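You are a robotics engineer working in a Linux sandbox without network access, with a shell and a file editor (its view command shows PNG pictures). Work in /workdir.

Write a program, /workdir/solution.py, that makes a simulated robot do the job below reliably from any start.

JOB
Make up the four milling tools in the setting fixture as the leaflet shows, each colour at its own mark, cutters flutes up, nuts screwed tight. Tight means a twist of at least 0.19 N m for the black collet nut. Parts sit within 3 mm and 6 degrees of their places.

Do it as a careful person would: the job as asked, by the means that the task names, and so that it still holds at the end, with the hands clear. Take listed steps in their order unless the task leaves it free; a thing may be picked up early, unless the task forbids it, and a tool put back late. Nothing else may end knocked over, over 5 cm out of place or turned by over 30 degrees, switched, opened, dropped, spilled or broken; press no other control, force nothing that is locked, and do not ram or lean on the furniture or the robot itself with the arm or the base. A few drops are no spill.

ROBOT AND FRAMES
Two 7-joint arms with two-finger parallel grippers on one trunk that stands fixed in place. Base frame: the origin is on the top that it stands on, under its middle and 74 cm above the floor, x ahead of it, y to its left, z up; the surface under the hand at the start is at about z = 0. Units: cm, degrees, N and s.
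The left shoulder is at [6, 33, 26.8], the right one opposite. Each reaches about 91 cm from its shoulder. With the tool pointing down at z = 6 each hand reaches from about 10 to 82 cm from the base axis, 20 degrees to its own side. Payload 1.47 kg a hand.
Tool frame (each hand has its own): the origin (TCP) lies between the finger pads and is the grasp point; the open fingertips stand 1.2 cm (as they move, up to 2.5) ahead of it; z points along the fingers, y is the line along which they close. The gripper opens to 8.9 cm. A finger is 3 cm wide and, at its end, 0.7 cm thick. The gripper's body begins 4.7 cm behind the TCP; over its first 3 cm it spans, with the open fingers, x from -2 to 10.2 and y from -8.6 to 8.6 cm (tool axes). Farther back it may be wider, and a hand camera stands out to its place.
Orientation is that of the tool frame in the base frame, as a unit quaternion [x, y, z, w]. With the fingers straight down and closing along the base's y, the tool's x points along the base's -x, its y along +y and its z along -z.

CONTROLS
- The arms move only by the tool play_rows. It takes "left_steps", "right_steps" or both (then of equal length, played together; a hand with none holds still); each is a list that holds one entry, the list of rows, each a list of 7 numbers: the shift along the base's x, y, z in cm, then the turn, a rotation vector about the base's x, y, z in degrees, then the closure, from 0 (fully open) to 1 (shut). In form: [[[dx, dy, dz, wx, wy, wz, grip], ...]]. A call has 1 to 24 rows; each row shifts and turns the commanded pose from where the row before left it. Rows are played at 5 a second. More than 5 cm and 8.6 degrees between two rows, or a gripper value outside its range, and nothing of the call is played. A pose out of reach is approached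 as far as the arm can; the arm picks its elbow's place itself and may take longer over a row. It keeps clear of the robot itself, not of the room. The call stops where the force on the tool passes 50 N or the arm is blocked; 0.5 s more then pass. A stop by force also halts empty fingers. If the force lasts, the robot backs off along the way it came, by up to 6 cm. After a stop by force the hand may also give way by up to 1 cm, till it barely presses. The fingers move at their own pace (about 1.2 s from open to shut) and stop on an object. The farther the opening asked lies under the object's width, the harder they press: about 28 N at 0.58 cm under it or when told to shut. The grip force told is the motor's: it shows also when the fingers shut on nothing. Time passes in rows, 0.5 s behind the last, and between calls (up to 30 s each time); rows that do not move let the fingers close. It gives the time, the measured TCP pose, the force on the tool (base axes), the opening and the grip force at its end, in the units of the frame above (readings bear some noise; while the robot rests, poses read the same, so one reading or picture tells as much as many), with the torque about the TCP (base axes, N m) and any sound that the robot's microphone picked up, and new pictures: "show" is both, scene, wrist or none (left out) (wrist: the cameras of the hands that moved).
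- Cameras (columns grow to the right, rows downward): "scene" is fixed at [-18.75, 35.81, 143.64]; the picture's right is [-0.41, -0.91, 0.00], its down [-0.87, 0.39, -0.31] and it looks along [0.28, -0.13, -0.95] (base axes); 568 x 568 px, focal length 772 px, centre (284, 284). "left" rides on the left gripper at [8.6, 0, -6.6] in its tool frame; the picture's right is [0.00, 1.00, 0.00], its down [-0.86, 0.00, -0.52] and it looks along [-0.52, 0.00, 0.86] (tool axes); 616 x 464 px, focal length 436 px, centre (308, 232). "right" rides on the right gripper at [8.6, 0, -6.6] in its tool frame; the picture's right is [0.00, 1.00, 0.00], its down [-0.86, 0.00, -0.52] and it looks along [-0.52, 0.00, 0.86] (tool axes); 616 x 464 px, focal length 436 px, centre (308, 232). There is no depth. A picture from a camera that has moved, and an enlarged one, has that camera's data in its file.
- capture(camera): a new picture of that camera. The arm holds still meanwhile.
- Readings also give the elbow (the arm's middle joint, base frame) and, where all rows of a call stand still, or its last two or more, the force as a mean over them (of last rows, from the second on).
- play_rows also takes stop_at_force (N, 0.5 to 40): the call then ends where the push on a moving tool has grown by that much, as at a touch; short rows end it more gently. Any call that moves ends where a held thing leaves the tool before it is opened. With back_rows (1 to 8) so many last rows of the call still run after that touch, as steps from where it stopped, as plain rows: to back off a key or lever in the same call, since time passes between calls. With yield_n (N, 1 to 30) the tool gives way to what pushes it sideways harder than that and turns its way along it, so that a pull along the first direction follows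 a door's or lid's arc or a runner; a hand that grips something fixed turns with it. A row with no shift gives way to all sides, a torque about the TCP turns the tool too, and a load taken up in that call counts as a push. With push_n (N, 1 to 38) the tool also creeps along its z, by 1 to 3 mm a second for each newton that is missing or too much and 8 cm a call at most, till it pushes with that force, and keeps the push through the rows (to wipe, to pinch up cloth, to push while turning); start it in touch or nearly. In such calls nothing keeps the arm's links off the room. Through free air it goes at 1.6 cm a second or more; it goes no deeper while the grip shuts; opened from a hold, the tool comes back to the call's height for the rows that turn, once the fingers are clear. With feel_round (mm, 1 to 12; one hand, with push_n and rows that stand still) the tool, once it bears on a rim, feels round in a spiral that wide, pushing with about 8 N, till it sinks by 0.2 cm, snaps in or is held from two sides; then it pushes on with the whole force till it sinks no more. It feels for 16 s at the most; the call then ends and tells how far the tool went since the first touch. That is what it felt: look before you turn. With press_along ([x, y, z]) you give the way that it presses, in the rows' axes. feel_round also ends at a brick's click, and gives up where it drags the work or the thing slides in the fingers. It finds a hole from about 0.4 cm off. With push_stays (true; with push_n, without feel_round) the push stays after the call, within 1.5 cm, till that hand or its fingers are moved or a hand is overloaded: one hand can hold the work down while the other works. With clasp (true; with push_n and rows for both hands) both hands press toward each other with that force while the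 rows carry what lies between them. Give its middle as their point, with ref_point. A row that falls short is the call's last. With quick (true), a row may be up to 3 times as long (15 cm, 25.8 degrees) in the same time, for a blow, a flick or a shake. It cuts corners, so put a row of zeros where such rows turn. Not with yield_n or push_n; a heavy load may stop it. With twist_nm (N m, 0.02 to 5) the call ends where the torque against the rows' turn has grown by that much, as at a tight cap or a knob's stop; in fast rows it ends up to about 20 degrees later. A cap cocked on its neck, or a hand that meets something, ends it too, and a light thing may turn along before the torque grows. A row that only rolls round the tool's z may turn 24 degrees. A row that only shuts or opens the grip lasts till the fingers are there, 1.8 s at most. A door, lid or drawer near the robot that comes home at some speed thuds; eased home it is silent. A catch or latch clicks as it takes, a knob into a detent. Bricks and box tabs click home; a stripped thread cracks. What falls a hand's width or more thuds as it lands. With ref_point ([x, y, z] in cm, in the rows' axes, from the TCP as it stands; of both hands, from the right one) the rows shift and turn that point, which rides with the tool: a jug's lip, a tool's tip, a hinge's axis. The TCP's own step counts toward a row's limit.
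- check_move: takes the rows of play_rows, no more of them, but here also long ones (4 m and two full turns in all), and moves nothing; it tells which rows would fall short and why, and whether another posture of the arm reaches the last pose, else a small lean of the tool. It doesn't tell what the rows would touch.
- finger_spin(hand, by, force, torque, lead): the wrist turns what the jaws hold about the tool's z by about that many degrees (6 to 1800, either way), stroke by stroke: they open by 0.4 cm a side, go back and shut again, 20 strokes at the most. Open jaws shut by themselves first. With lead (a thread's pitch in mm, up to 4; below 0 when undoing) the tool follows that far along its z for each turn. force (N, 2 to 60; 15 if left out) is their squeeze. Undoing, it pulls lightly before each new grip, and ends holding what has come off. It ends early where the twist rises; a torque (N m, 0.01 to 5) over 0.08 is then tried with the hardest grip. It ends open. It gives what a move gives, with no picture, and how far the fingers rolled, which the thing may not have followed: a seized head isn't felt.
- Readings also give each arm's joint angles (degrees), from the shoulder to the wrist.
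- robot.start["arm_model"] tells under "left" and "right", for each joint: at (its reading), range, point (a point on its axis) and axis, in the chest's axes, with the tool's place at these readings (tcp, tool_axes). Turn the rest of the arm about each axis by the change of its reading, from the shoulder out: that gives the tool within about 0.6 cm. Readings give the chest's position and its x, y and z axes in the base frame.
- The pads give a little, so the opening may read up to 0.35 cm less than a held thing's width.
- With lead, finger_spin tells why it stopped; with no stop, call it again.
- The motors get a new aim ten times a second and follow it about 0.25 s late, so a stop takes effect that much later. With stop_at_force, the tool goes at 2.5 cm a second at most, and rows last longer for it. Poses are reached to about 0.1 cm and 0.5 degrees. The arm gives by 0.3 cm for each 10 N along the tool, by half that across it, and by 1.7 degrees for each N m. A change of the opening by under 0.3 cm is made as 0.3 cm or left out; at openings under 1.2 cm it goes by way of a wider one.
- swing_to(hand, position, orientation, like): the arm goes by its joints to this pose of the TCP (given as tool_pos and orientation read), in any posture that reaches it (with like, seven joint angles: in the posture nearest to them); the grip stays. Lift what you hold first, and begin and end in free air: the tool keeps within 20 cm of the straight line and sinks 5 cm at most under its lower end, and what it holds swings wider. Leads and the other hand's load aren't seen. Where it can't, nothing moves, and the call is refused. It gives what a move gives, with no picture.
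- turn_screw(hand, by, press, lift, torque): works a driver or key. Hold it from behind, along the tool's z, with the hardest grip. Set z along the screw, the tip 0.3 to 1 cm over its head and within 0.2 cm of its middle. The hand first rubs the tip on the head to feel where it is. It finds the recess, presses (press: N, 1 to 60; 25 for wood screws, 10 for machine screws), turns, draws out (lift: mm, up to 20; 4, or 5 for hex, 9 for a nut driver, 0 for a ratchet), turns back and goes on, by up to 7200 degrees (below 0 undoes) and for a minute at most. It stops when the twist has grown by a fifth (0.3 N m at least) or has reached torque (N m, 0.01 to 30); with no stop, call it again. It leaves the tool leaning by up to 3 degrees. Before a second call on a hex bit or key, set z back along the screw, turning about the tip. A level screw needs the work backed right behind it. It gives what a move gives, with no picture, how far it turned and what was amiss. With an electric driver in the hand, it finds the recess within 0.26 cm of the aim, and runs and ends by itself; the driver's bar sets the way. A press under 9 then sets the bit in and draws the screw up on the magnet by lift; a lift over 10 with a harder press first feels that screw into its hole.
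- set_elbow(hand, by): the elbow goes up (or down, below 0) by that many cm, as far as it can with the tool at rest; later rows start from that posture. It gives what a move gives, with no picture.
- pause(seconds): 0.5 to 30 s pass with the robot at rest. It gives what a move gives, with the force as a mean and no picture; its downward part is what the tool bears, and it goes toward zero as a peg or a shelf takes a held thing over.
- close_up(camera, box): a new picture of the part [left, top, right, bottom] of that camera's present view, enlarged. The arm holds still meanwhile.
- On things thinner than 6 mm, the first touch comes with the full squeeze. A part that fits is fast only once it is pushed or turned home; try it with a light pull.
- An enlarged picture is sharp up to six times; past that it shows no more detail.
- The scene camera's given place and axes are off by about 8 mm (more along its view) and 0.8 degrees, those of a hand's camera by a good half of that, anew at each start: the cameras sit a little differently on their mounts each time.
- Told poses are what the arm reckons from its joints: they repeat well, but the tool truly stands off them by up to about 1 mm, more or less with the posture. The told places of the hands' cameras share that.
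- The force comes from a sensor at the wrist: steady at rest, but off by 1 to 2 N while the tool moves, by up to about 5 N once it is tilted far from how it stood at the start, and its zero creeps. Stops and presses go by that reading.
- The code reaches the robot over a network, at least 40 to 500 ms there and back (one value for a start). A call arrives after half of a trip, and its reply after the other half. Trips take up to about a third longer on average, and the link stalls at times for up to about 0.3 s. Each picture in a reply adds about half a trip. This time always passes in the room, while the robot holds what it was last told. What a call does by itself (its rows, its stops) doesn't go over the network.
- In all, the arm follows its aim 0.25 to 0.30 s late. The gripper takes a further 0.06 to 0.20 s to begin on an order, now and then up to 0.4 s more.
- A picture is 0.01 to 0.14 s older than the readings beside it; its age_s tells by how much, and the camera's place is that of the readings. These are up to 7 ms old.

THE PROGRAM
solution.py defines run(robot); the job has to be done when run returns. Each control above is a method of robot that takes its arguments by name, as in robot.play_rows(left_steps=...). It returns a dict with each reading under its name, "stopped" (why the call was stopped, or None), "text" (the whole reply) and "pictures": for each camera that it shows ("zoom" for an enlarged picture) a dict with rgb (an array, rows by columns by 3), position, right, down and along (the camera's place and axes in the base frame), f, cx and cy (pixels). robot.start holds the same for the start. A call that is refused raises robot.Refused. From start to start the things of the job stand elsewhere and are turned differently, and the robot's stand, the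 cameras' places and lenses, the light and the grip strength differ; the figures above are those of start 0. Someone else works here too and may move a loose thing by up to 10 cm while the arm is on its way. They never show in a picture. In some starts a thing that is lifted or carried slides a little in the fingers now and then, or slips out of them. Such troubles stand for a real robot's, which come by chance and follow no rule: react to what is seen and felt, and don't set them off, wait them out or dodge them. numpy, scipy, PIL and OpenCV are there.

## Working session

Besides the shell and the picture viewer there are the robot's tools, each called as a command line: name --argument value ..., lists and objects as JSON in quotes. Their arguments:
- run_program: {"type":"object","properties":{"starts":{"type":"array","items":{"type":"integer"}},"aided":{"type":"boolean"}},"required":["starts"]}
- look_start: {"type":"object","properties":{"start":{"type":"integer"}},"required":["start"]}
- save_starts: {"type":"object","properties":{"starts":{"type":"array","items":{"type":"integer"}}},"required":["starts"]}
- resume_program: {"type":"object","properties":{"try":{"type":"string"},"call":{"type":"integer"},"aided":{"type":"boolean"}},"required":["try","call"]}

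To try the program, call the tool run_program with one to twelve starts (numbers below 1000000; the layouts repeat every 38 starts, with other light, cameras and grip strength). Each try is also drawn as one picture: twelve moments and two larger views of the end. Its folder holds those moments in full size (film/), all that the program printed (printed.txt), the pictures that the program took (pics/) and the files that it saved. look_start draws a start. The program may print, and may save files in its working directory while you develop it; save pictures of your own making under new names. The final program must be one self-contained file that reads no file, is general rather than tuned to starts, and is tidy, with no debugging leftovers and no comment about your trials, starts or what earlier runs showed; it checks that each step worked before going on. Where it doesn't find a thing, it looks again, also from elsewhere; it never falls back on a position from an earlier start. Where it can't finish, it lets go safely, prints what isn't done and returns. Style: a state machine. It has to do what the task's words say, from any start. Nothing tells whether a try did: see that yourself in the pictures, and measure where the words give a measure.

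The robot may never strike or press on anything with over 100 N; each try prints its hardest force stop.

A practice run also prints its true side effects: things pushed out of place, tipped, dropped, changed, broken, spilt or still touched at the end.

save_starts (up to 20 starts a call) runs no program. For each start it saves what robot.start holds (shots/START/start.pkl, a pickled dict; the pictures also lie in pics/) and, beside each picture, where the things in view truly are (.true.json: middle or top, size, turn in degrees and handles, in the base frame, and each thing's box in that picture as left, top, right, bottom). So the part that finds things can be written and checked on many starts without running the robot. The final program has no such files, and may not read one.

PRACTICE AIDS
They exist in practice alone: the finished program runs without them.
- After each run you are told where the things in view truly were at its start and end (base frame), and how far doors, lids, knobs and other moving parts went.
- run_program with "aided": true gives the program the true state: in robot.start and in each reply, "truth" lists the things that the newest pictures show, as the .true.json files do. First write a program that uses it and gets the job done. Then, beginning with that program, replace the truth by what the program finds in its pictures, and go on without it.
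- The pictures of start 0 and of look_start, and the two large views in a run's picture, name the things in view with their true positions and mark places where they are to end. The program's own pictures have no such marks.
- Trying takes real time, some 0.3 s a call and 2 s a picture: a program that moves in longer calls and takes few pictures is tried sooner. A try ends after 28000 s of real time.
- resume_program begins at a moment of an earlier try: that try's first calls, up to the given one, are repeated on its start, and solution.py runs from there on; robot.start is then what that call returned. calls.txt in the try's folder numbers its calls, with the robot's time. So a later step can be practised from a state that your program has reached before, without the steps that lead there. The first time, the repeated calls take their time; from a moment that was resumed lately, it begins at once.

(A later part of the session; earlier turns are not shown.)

run_program --starts '[125,129,130,131]' --aided true

```text
start 125: the program ran to its end; ended at 1387 s after 577 calls; force stops 0; side effects: tool nut2 was dropped, not set down; tool collet yellow was dropped, not set down; tool holder yellow was dropped, not set down; tool holder blue was dropped, not set down; picture: runs/026_start125/film.png
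truly, at the start (base frame, cm): red tool holder middle [45.3, 31.6, 6.8], turned -97.0 degrees; red collet middle [32.1, -38.4, 2.3], turned -80.0 degrees; red milling cutter middle [43.8, -39.2, 4.8], turned -84.0 degrees; yellow tool holder middle [37.7, 36.4, 6.8], turned -162.0 degrees; yellow collet middle [34.1, -49.1, 2.3], turned -80.0 degrees; yellow milling cutter middle [42.7, -28.4, 4.8], turned -84.0 degrees; green tool holder middle [40.6, 24.0, 6.8], turned -52.0 degrees; green collet middle [31.2, -33.1, 2.3], turned -80.0 degrees; green milling cutter middle [43.2, -33.8, 4.8], turned -84.0 degrees; blue tool holder middle [32.9, 28.7, 6.8], turned -112.0 degrees; blue collet middle [33.1, -43.8, 2.3], turned -80.0 degrees; blue milling cutter middle [42.1, -23.0, 4.8], turned -84.0 degrees; black collet nut middle [15.9, -18.1, 1.3], turned 118.0 degrees; black collet nut middle [15.8, -31.7, 1.3], turned 94.0 degrees; black collet nut middle [17.5, -38.6, 1.3], turned 73.0 degrees; black collet nut middle [12.9, -54.4, 1.3], turned 117.0 degrees
truly, at the end (base frame, cm): red tool holder middle [29.0, 8.5, 6.8], turned -90.0 degrees; red collet middle [29.1, 8.5, 12.3], turned -6.0 degrees; red milling cutter middle [35.7, -36.7, 0.3], turned -5.0 degrees; yellow tool holder middle [29.0, -0.5, 6.8], turned 89.0 degrees; yellow milling cutter middle [29.1, -0.5, 14.6], turned -75.0 degrees; green tool holder middle [29.0, -9.5, 6.8], turned -90.0 degrees; green collet middle [29.0, -9.5, 12.3], turned 38.0 degrees; green milling cutter middle [33.4, -17.7, 0.5], turned 34.0 degrees; blue tool holder middle [29.0, -18.5, 6.8], turned 90.0 degrees; blue milling cutter middle [28.9, -18.5, 14.6], turned 72.0 degrees; black collet nut middle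 [29.0, -0.5, 13.5], turned 120.0 degrees; black collet nut middle [15.8, -31.7, 1.3], turned 94.0 degrees; black collet nut middle [29.0, -18.5, 13.5], turned 127.0 degrees; black collet nut middle [12.9, -54.4, 1.3], turned 117.0 degrees
approach: no hand can take the green cutter to its place
approach: no hand can take the green cutter to its place
carry: CHAOS blue cutter
carry: CHAOS black nut
Not done: red cutter not fitted, green cutter not fitted, red nut not fitted, green nut not fitted, red nut not tight, green nut not tight
REAL 1011 CPU 122

start 129: the program ran to its end; ended at 2047 s after 986 calls; force stops 0; side effects: tool collet blue was dropped, not set down; tool holder yellow was dropped, not set down; tool collet yellow was dropped, not set down; tool holder green was dropped, not set down; tool cutter blue was dropped, not set down; tool nut0 was dropped, not set down; picture: runs/026_start129/film.png
truly, at the start (base frame, cm): red tool holder middle [33.3, 56.2, 6.8], turned -82.0 degrees; red collet middle [34.3, -18.6, 2.3], turned -93.0 degrees; red milling cutter middle [43.3, -27.3, 4.8], turned -108.0 degrees; yellow tool holder middle [24.6, 58.8, 6.8], turned -147.0 degrees; yellow collet middle [33.6, -29.4, 2.3], turned -93.0 degrees; yellow milling cutter middle [46.6, -17.0, 4.8], turned -108.0 degrees; green tool holder middle [30.7, 47.6, 6.8], turned -37.0 degrees; green collet middle [34.6, -13.2, 2.3], turned -93.0 degrees; green milling cutter middle [44.9, -22.1, 4.8], turned -108.0 degrees; blue tool holder middle [22.0, 50.2, 6.8], turned -97.0 degrees; blue collet middle [34.0, -24.0, 2.3], turned -93.0 degrees; blue milling cutter middle [48.3, -11.9, 4.8], turned -108.0 degrees; black collet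 nut middle [11.5, 0.9, 1.3], turned 128.0 degrees; black collet nut middle [19.0, -8.4, 1.3], turned 124.0 degrees; black collet nut middle [14.4, -19.7, 1.3], turned 127.0 degrees; black collet nut middle [20.4, -29.0, 1.3], turned 102.0 degrees
truly, at the end (base frame, cm): red tool holder middle [29.0, 28.5, 6.8], turned -89.0 degrees; red collet middle [29.0, 28.5, 12.3], turned -52.0 degrees; red milling cutter middle [29.0, 28.5, 14.6], turned 97.0 degrees; yellow tool holder middle [29.0, 19.6, 6.8], turned 90.0 degrees; yellow collet middle [29.0, 19.5, 12.3], turned -56.0 degrees; yellow milling cutter middle [47.7, 6.6, 0.4], turned 176.0 degrees; green tool holder middle [47.6, 13.1, 2.1], turned 53.0 degrees; green collet middle [34.6, -13.2, 2.3], turned -93.0 degrees; green milling cutter middle [44.9, -22.1, 4.8], turned -108.0 degrees; blue tool holder middle [29.0, 1.5, 6.8], turned 90.0 degrees; blue collet middle [29.0, 1.5, 12.3], turned -37.0 degrees; blue milling cutter middle [35.5, 2.3, 0.6], turned -19.0 degrees; black collet nut middle [29.0, 28.5, 13.5], turned 1.0 degrees; black collet nut middle [19.0, -8.4, 1.3], turned 124.0 degrees; black collet nut middle [14.4, -19.7, 1.3], turned 127.0 degrees; black collet nut middle [20.4, -29.0, 1.3], turned 102.0 degrees
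approach: no hand can take the blue cutter to its place
approach: no hand can take the blue cutter to its place
carry: CHAOS black nut
release: the black nut is not seen in its place
Not done: green holder not fitted, green collet not fitted, yellow cutter not fitted, green cutter not fitted, blue cutter not fitted, yellow nut not fitted, grREAL 1471 CPU 191

start 130: the program ran to its end; ended at 1845 s after 759 calls; force stops 0; side effects: none; picture: runs/026_start130/film.png
truly, at the start (base frame, cm): red tool holder middle [26.8, 23.5, 6.8], turned -49.0 degrees; red collet middle [33.9, -46.8, 2.3], turned -88.0 degrees; red milling cutter middle [46.6, -57.3, 4.8], turned -77.0 degrees; yellow tool holder middle [18.1, 21.1, 6.8], turned -114.0 degrees; yellow collet middle [34.3, -57.6, 2.3], turned -88.0 degrees; yellow milling cutter middle [44.2, -46.8, 4.8], turned -77.0 degrees; green tool holder middle [29.2, 14.8, 6.8], turned -4.0 degrees; green collet middle [33.7, -41.4, 2.3], turned -88.0 degrees; green milling cutter middle [45.4, -52.1, 4.8], turned -77.0 degrees; blue tool holder middle [20.6, 12.4, 6.8], turned -64.0 degrees; blue collet middle [34.1, -52.2, 2.3], turned -88.0 degrees; blue milling cutter middle [43.0, -41.6, 4.8], turned -77.0 degrees; black collet nut middle [16.9, -27.2, 1.3], turned 58.0 degrees; black collet nut middle [25.7, -42.7, 1.3], turned 98.0 degrees; black collet nut middle [22.0, -59.8, 1.3], turned 85.0 degrees; leaflet middle [53.1, -10.9, 13.3], turned -88.0 degrees
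truly, at the end (base frame, cm): red tool holder middle [29.0, -1.5, 6.8], turned -90.0 degrees; red collet middle [29.0, -1.6, 12.3], turned -14.0 degrees; red milling cutter middle [29.0, -1.6, 14.6], turned -102.0 degrees; yellow tool holder middle [29.0, -10.5, 6.8], turned -90.0 degrees; yellow milling cutter middle [29.0, -10.6, 14.6], turned -53.0 degrees; green tool holder middle [29.0, -19.5, 6.8], turned -90.0 degrees; green collet middle [29.0, -19.5, 12.3], turned -23.0 degrees; green milling cutter middle [29.0, -19.5, 14.6], turned 70.0 degrees; blue tool holder middle [29.1, -28.5, 6.8], turned 90.0 degrees; blue collet middle [29.1, -28.5, 12.3], turned -40.0 degrees; blue milling cutter middle [29.1, -28.5, 14.6], turned -57.0 degrees; black collet nut middle [16.9, -27.2, 1.3], turned 58.0 degrees; black collet nut middle [29.0, -1.5, 13.5], turned -160.0 degrees; black collet nut middle [21.8, -32.5, 2.1], turned 167.0 degrees; black collet nut middle [29.0, -10.5, 13.5], turned -170.0 degrees; collet block middle [34.0, -49.5, 0.9], turned -88.0 degrees
approach: no hand can take the black nut to its place
approach: no hand can take the black nut to its place
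approach: no hand can take the black nut to its place
approach: no hand can take the black nut to its place
Not done: green nut not fitted, blue nut not fitted, green nut not tight, blue nut not tight
REAL 1410 CPU 217

start 131: the program ran to its end; ended at 2212 s after 989 calls; force stops 0; side effects: tool cutter blue was dropped, not set down; tool collet blue was dropped, not set down; tool nut1 was dropped, not set down; tool holder green was dropped, not set down; tool collet red was dropped, not set down; picture: runs/026_start131/film.png
truly, at the start (base frame, cm): red tool holder middle [42.2, 48.8, 6.8], turned -48.0 degrees; red collet middle [34.9, -31.6, 2.3], turned -91.0 degrees; red milling cutter middle [43.9, -38.8, 4.8], turned -92.0 degrees; yellow tool holder middle [33.7, 46.1, 6.8], turned -113.0 degrees; yellow collet middle [34.8, -42.4, 2.3], turned -91.0 degrees; yellow milling cutter middle [44.3, -28.0, 4.8], turned -92.0 degrees; green tool holder middle [44.9, 40.2, 6.8], turned -3.0 degrees; green collet middle [35.0, -26.2, 2.3], turned -91.0 degrees; green milling cutter middle [44.1, -33.4, 4.8], turned -92.0 degrees; blue tool holder middle [36.3, 37.5, 6.8], turned -63.0 degrees; blue collet middle [34.9, -37.0, 2.3], turned -91.0 degrees; blue milling cutter middle [44.5, -22.6, 4.8], turned -92.0 degrees; black collet nut middle [17.4, -17.7, 1.3], turned 79.0 degrees; black collet nut middle [16.6, -26.7, 1.3], turned 84.0 degrees; black collet nut middle [27.9, -33.8, 1.3], turned 81.0 degrees; black collet nut middle [19.3, -42.2, 1.3], turned 109.0 degrees
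truly, at the end (base frame, cm): red tool holder middle [29.0, 18.5, 6.8], turned -90.0 degrees; red milling cutter middle [29.0, 18.6, 14.6], turned 114.0 degrees; yellow tool holder middle [29.0, 9.5, 6.8], turned 91.0 degrees; yellow collet middle [29.0, 9.6, 12.3], turned -16.0 degrees; yellow milling cutter middle [33.9, -0.7, 0.4], turned -37.0 degrees; green tool holder middle [29.0, 0.5, 6.8], turned 90.0 degrees; green collet middle [46.9, -4.9, 1.2], turned -15.0 degrees; green milling cutter middle [44.1, -33.4, 4.8], turned -92.0 degrees; blue tool holder middle [29.0, -8.5, 6.8], turned -90.0 degrees; blue collet middle [29.0, -8.5, 12.3], turned -152.0 degrees; blue milling cutter middle [29.0, -8.5, 14.6], turned -75.0 degrees; black collet nut middle [29.0, 18.5, 13.5], turned 89.0 degrees; black collet nut middle [32.0, -32.2, 2.1], turned -31.0 degrees; black collet nut middle [29.0, -8.5, 13.5], turned 123.0 degrees; black collet nut middle [19.3, -42.2, 1.3], turned 109.0 degrees; holder stand middle [39.3, 43.1, 3.9], turned -73.0 degrees
approach: no hand can take the yellow cutter to its place
carry: CHAOS blue cutter
carry: CHAOS black nut
carry: CHAOS black nut
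Not done: green collet not fitted, yellow cutter not fitted, green cutter not fitted, yellow nut not fitted, green nut not fitted, yellow nut not tight, green nREAL 1677 CPU 281
```

```bash
cd /workdir/tmp && python3 sm.py '026*'
```

```text
== 026_start125
#55 yhol X (29,-0,7 t0)
#90 bhol X (41,-1,2 t75) R8 h7.9 w5.0 p-5>70 i pr1.9 #145 !release: is not seen in its place (29,-18,8 t0) L0 h9.5 w3.6 p0>0 pr0.0
#185 ycol X (41,-49,1 t82) R6 h3.3 w2.5 p13>-70 i pr1.0
#235 gcol X (43,-10,1 t82) L7 h3.3 w2.5 p13>-70 i pr1.0
#295 bcol X (33,-44,2 t0) R0 h2.7 w2.5 p-0>-0 pr0.0
#336 rcut X (36,-37,0 t90) #362 !approach: no hand can take to its place (36,-37,0 t90) #365 !approach: no hand can take to its place (36,-37,0 t90)
#368 ycut X (40,-18,2 t113) L8 h6.0 w0.8 p21>-70 i pr-0.0
#418 gcut X (33,-18,0 t90) #450 !approach: no hand can take to its place (33,-18,0 t90) #453 !approach: no hand can take to its place (33,-18,0 t90)
#456 bcut X (34,-33,2 t112) R15 h4.0 w1.4 p0b14>lay L8 h6.0 w1.2 p10>-80 i pr-0.0
#544 bnut X R3 h1.3 w4.2 p-30>-30 pr0.0
#577; swings; 5; Not done: red cutter not fitted, green cutter not fitted, red nut not fitted, green nut not fitted, red nut no
== 026_start129
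#55 yhol X (25,59,7 t0) L0 h9.5 w3.6 p-1>-0 pr-0.0
#93 ghol X (48,13,2 t77) #193 !search: is nowhere to be seen (48,13,2 t75) #292 !search: is nowhere to be seen (48,13,2 t75)
#324 ycol X (34,-21,4 t0) L0 h2.7 w2.5 p-0>0 pr0.1
#366 bcol X (34,-19,2 t0) R0 h2.7 w2.5 p0>0 pr0.0
#406 rcut X (37,10,0 t90) L20 h4.0 w8.0 p-0>lay L8 h6.0 w0.6 p-0>-90 i pr0.0 #481 !release: is not seen in its place (29,28,15 t0)
#492 ycut X (29,19,18 t8) #651 !search: is nowhere to be seen (48,7,0 t90) #846 !search: is nowhere to be seen (48,7,0 t90)
#849 bcut X (35,2,1 t90) #888 !approach: no hand can take to its place (35,2,1 t90) #891 !approach: no hand can take to its place (35,2,1 t90)
#894 rnut X R14 h1.3 w4.7 p10>lay L5 h1.3 w4.2 p20>-70 i pr0.0 #974 !release: is not seen in its place
#986; swings; 16; Not done: green holder not fitted, green collet not fitted, yellow cutter not fitted, green cutter not fitted,
== 026_start130
#43 rhol X (32,8,5 t36) R12 h10.6 w3.8 p0b14>lay R4 h7.9 w5.0 p15>-60 i pr1.3 #114 !release: is not seen in its place (29,-2,8 t0) R0 h9.5 w3.6 p-0>-0 pr0.0
#164 bhol X (14,-39,2 t90) R14 h10.6 w3.6 p-20b14>lay #202 !grasp: the fingers did not close on  (14,-39,2 t90) R16 h10.6 w3.6 p30b-14>lay #212 !grasp: the force on the tool changed by as (14,-39,2 t90) R15 h10.6 w3.6 p-20>lay #223 !grasp: the force on the tool changed by as (14,-39,2 t90) R15 h10.6 w3.6 p-20b14>lay #233 !grasp: the force
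#312 ycol X (30,-41,2 t180) R25 h1.7 w2.5 p-10>lay L8 h3.3 w2.5 p23>-60 i pr1.1
#386 gcol X (29,-20,12 t0)
#407 bcol X (29,-28,12 t0)
#426 rcut X (36,-29,0 t90) R30 h1.5 w2.4 p-0>lay R8 h6.0 w0.6 p-30>60 i pr3.4 i pr0.0
#508 ycut X (29,-11,15 t0)
#528 gcut X (44,-33,1 t94) R9 h6.0 w1.0 p20>-70 i pr-0.1
#588 bcut X (37,-32,1 t90) R17 h1.5 w1.2 p-10>lay R8 h6.0 w1.2 p-0>-90 i pr-0.1
#666 rnut X R3 h1.3 w4.2 p-30>-30 #693 !approach: is no longer where it was R3 h1.3 w4.2 p-20>-20 pr0.0
#745 gnut #745 !approach: no hand can take to its place #748 !approach: no hand can take to its place
#751 bnut #751 !approach: no hand can take to its place #754 !approach: no hand can take to its place
#759; swings; 8; Not done: green nut not fitted, blue nut not fitted, green nut not tight, blue nut not tight
== 026_start131
#55 yhol X (41,20,2 t90) R9 h7.9 w5.0 p30b-14>-60 i pr2.3 #108 !release: is not seen in its place (29,10,8 t0) R0 h9.5 w3.6 p0>-0 pr-0.0
#134 ghol X (45,28,2 t75) L24 h10.6 w7.3 p-0b25>lay #173 !grasp: has left the fingers (44,28,3 t92) L16 h5.2 w2.8 p-0b-14>lay R6 h7.9 w5.0 p30>-60 i pr2.2 #236 !release: is not seen in its place (29,0,8 t0) R0 h9.5 w3.6 p-0>-0 pr-0.0
#275 rcol X (34,-16,2 t0) L1 h2.7 w2.5 p-10>-10 pr-0.0
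#335 gcol X (35,-4,5 t137) #484 !search: is nowhere to be seen (47,-5,1 t82) #640 !search: is nowhere to be seen (47,-5,1 t82)
#643 bcol X (25,-19,1 t82) L12 h3.3 w2.6 p13b-14>-70 i pr0.8
#697 rcut X (39,-23,0 t90) R27 h6.0 w0.6 p20>lay L8 h6.0 w0.6 p0>-90 i #767 !insert: has left the fingers (29,18,15 t5)
#780 ycut X (34,-1,0 t90) #820 !approach: no hand can take to its place (34,-1,0 t90) #823 !approach: no hand can take to its place (34,-1,0 t90)
#826 bcut X (44,-23,5 t0) R0 h6.0 w1.2 p-0>-0 pr3.4 i pr3.5 i pr3.4 i pr0.0
#893 rnut X R3 h1.3 w4.2 p-20>-20 pr-0.0
#928 bnut X R1 h1.3 w4.2 p-10>-10 pr-0.1
#989; swings; 12; #742 blocked; Not done: green collet not fitted, yellow cutter not fitted, green cutter not fitted, yellow nut not fitted, g
```

```bash
cd /workdir; ls; wc -l src/*.py; python3 tmp/sm.py '026*' 220 | head -60
```

```text
pics
runs
shots
solution.py
src
start0
tmp
  159 src/10_head.py
  161 src/20_parts.py
  424 src/30_vision.py
  167 src/40_bench.py
  128 src/50_stock.py
  244 src/60_arm.py
  249 src/70_plan.py
  429 src/80_job.py
 1961 total
== 026_start125
#55 yhol X (29,-0,7 t0)
#90 bhol X (41,-1,2 t75) R8 h7.9 w5.0 p-5>70 i pr1.9 #145 !release: is not seen in its place (29,-18,8 t0) L0 h9.5 w3.6 p0>0 pr0.0
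#185 ycol X (41,-49,1 t82) R6 h3.3 w2.5 p13>-70 i pr1.0
#235 gcol X (43,-10,1 t82) L7 h3.3 w2.5 p13>-70 i pr1.0
#295 bcol X (33,-44,2 t0) R0 h2.7 w2.5 p-0>-0 pr0.0
#336 rcut X (36,-37,0 t90) #362 !approach: no hand can take to its place (36,-37,0 t90) #365 !approach: no hand can take to its place (36,-37,0 t90)
#368 ycut X (40,-18,2 t113) L8 h6.0 w0.8 p21>-70 i pr-0.0
#418 gcut X (33,-18,0 t90) #450 !approach: no hand can take to its place (33,-18,0 t90) #453 !approach: no hand can take to its place (33,-18,0 t90)
#456 bcut X (34,-33,2 t112) R15 h4.0 w1.4 p0b14>lay L8 h6.0 w1.2 p10>-80 i pr-0.0
#544 bnut X R3 h1.3 w4.2 p-30>-30 pr0.0
#577; swings; 5; Not done: red cutter not fitted, green cutter not fitted, red nut not fitted, green nut not fitted, red nut no
== 026_start129
#55 yhol X (25,59,7 t0) L0 h9.5 w3.6 p-1>-0 pr-0.0
#93 ghol X (48,13,2 t77) #193 !search: is nowhere to be seen (48,13,2 t75) #292 !search: is nowhere to be seen (48,13,2 t75)
#324 ycol X (34,-21,4 t0) L0 h2.7 w2.5 p-0>0 pr0.1
#366 bcol X (34,-19,2 t0) R0 h2.7 w2.5 p0>0 pr0.0
#406 rcut X (37,10,0 t90) L20 h4.0 w8.0 p-0>lay L8 h6.0 w0.6 p-0>-90 i pr0.0 #481 !release: is not seen in its place (29,28,15 t0)
#492 ycut X (29,19,18 t8) #651 !search: is nowhere to be seen (48,7,0 t90) #846 !search: is nowhere to be seen (48,7,0 t90)
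#849 bcut X (35,2,1 t90) #888 !approach: no hand can take to its place (35,2,1 t90) #891 !approach: no hand can take to its place (35,2,1 t90)
#894 rnut X R14 h1.3 w4.7 p10>lay L5 h1.3 w4.2 p20>-70 i pr0.0 #974 !release: is not seen in its place
#986; swings; 16; Not done: green holder not fitted, green collet not fitted, yellow cutter not fitted, green cutter not fitted,
== 026_start130
#43 rhol X (32,8,5 t36) R12 h10.6 w3.8 p0b14>lay R4 h7.9 w5.0 p15>-60 i pr1.3 #114 !release: is not seen in its place (29,-2,8 t0) R0 h9.5 w3.6 p-0>-0 pr0.0
#164 bhol X (14,-39,2 t90) R14 h10.6 w3.6 p-20b14>lay #202 !grasp: the fingers did not close on  (14,-39,2 t90) R16 h10.6 w3.6 p30b-14>lay #212 !grasp: the force on the tool changed by as (14,-39,2 t90) R15 h10.6 w3.6 p-20>lay #22
#312 ycol X (30,-41,2 t180) R25 h1.7 w2.5 p-10>lay L8 h3.3 w2.5 p23>-60 i pr1.1
#386 gcol X (29,-20,12 t0)
#407 bcol X (29,-28,12 t0)
#426 rcut X (36,-29,0 t90) R30 h1.5 w2.4 p-0>lay R8 h6.0 w0.6 p-30>60 i pr3.4 i pr0.0
#508 ycut X (29,-11,15 t0)
#528 gcut X (44,-33,1 t94) R9 h6.0 w1.0 p20>-70 i pr-0.1
#588 bcut X (37,-32,1 t90) R17 h1.5 w1.2 p-10>lay R8 h6.0 w1.2 p-0>-90 i pr-0.1
#666 rnut X R3 h1.3 w4.2 p-30>-30 #693 !approach: is no longer where it was R3 h1.3 w4.2 p-20>-20 pr0.0
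#745 gnut #745 !approach: no hand can take to its place #748 !approach: no hand can take to its place
#751 bnut #751 !approach: no hand can take to its place #754 !approach: no hand can take to its place
#759; swings; 8; Not done: green nut not fitted, blue nut not fitted, green nut not tight, blue nut not tight
== 026_start131
#55 yhol X (41,20,2 t90) R9 h7.9 w5.0 p30b-14>-60 i pr2.3 #108 !release: is not seen in its place (29,10,8 t0) R0 h9.5 w3.6 p0>-0 pr-0.0
#134 ghol X (45,28,2 t75) L24 h10.6 w7.3 p-0b25>lay #173 !grasp: has left the fingers (44,28,3 t92) L16 h5.2 w2.8 p-0b-14>lay R6 h7.9 w5.0 p30>-60 i pr2.2 #236 !release: is not seen in its place (29,0,8 t0) R0 h9.5 w3.6 p-0>-0 pr-
#275 rcol X (34,-16,2 t0) L1 h2.7 w2.5 p-10>-10 pr-0.0
#335 gcol X (35,-4,5 t137) #484 !search: is nowhere to be seen (47,-5,1 t82) #640 !search: is nowhere to be seen (47,-5,1 t82)
#643 bcol X (25,-19,1 t82) L12 h3.3 w2.6 p13b-14>-70 i pr0.8
#697 rcut X (39,-23,0 t90) R27 h6.0 w0.6 p20>lay L8 h6.0 w0.6 p0>-90 i #767 !insert: has left the fingers (29,18,15 t5)
#780 ycut X (34,-1,0 t90) #820 !approach: no hand can take to its place (34,-1,0 t90) #823 !approach: no hand can take to its place (34,-1,0 t90)
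#826 bcut X (44,-23,5 t0) R0 h6.0 w1.2 p-0>-0 pr3.4 i pr3.5 i pr3.4 i pr0.0
#893 rnut X R3 h1.3 w4.2 p-20>-20 pr-0.0
#928 bnut X R1 h1.3 w4.2 p-10>-10 pr-0.1
#989; swings; 12; #742 blocked; Not done: green collet not fitted, yellow cutter not fitted, green cutter not fitted, yellow nut not fitted, g
```

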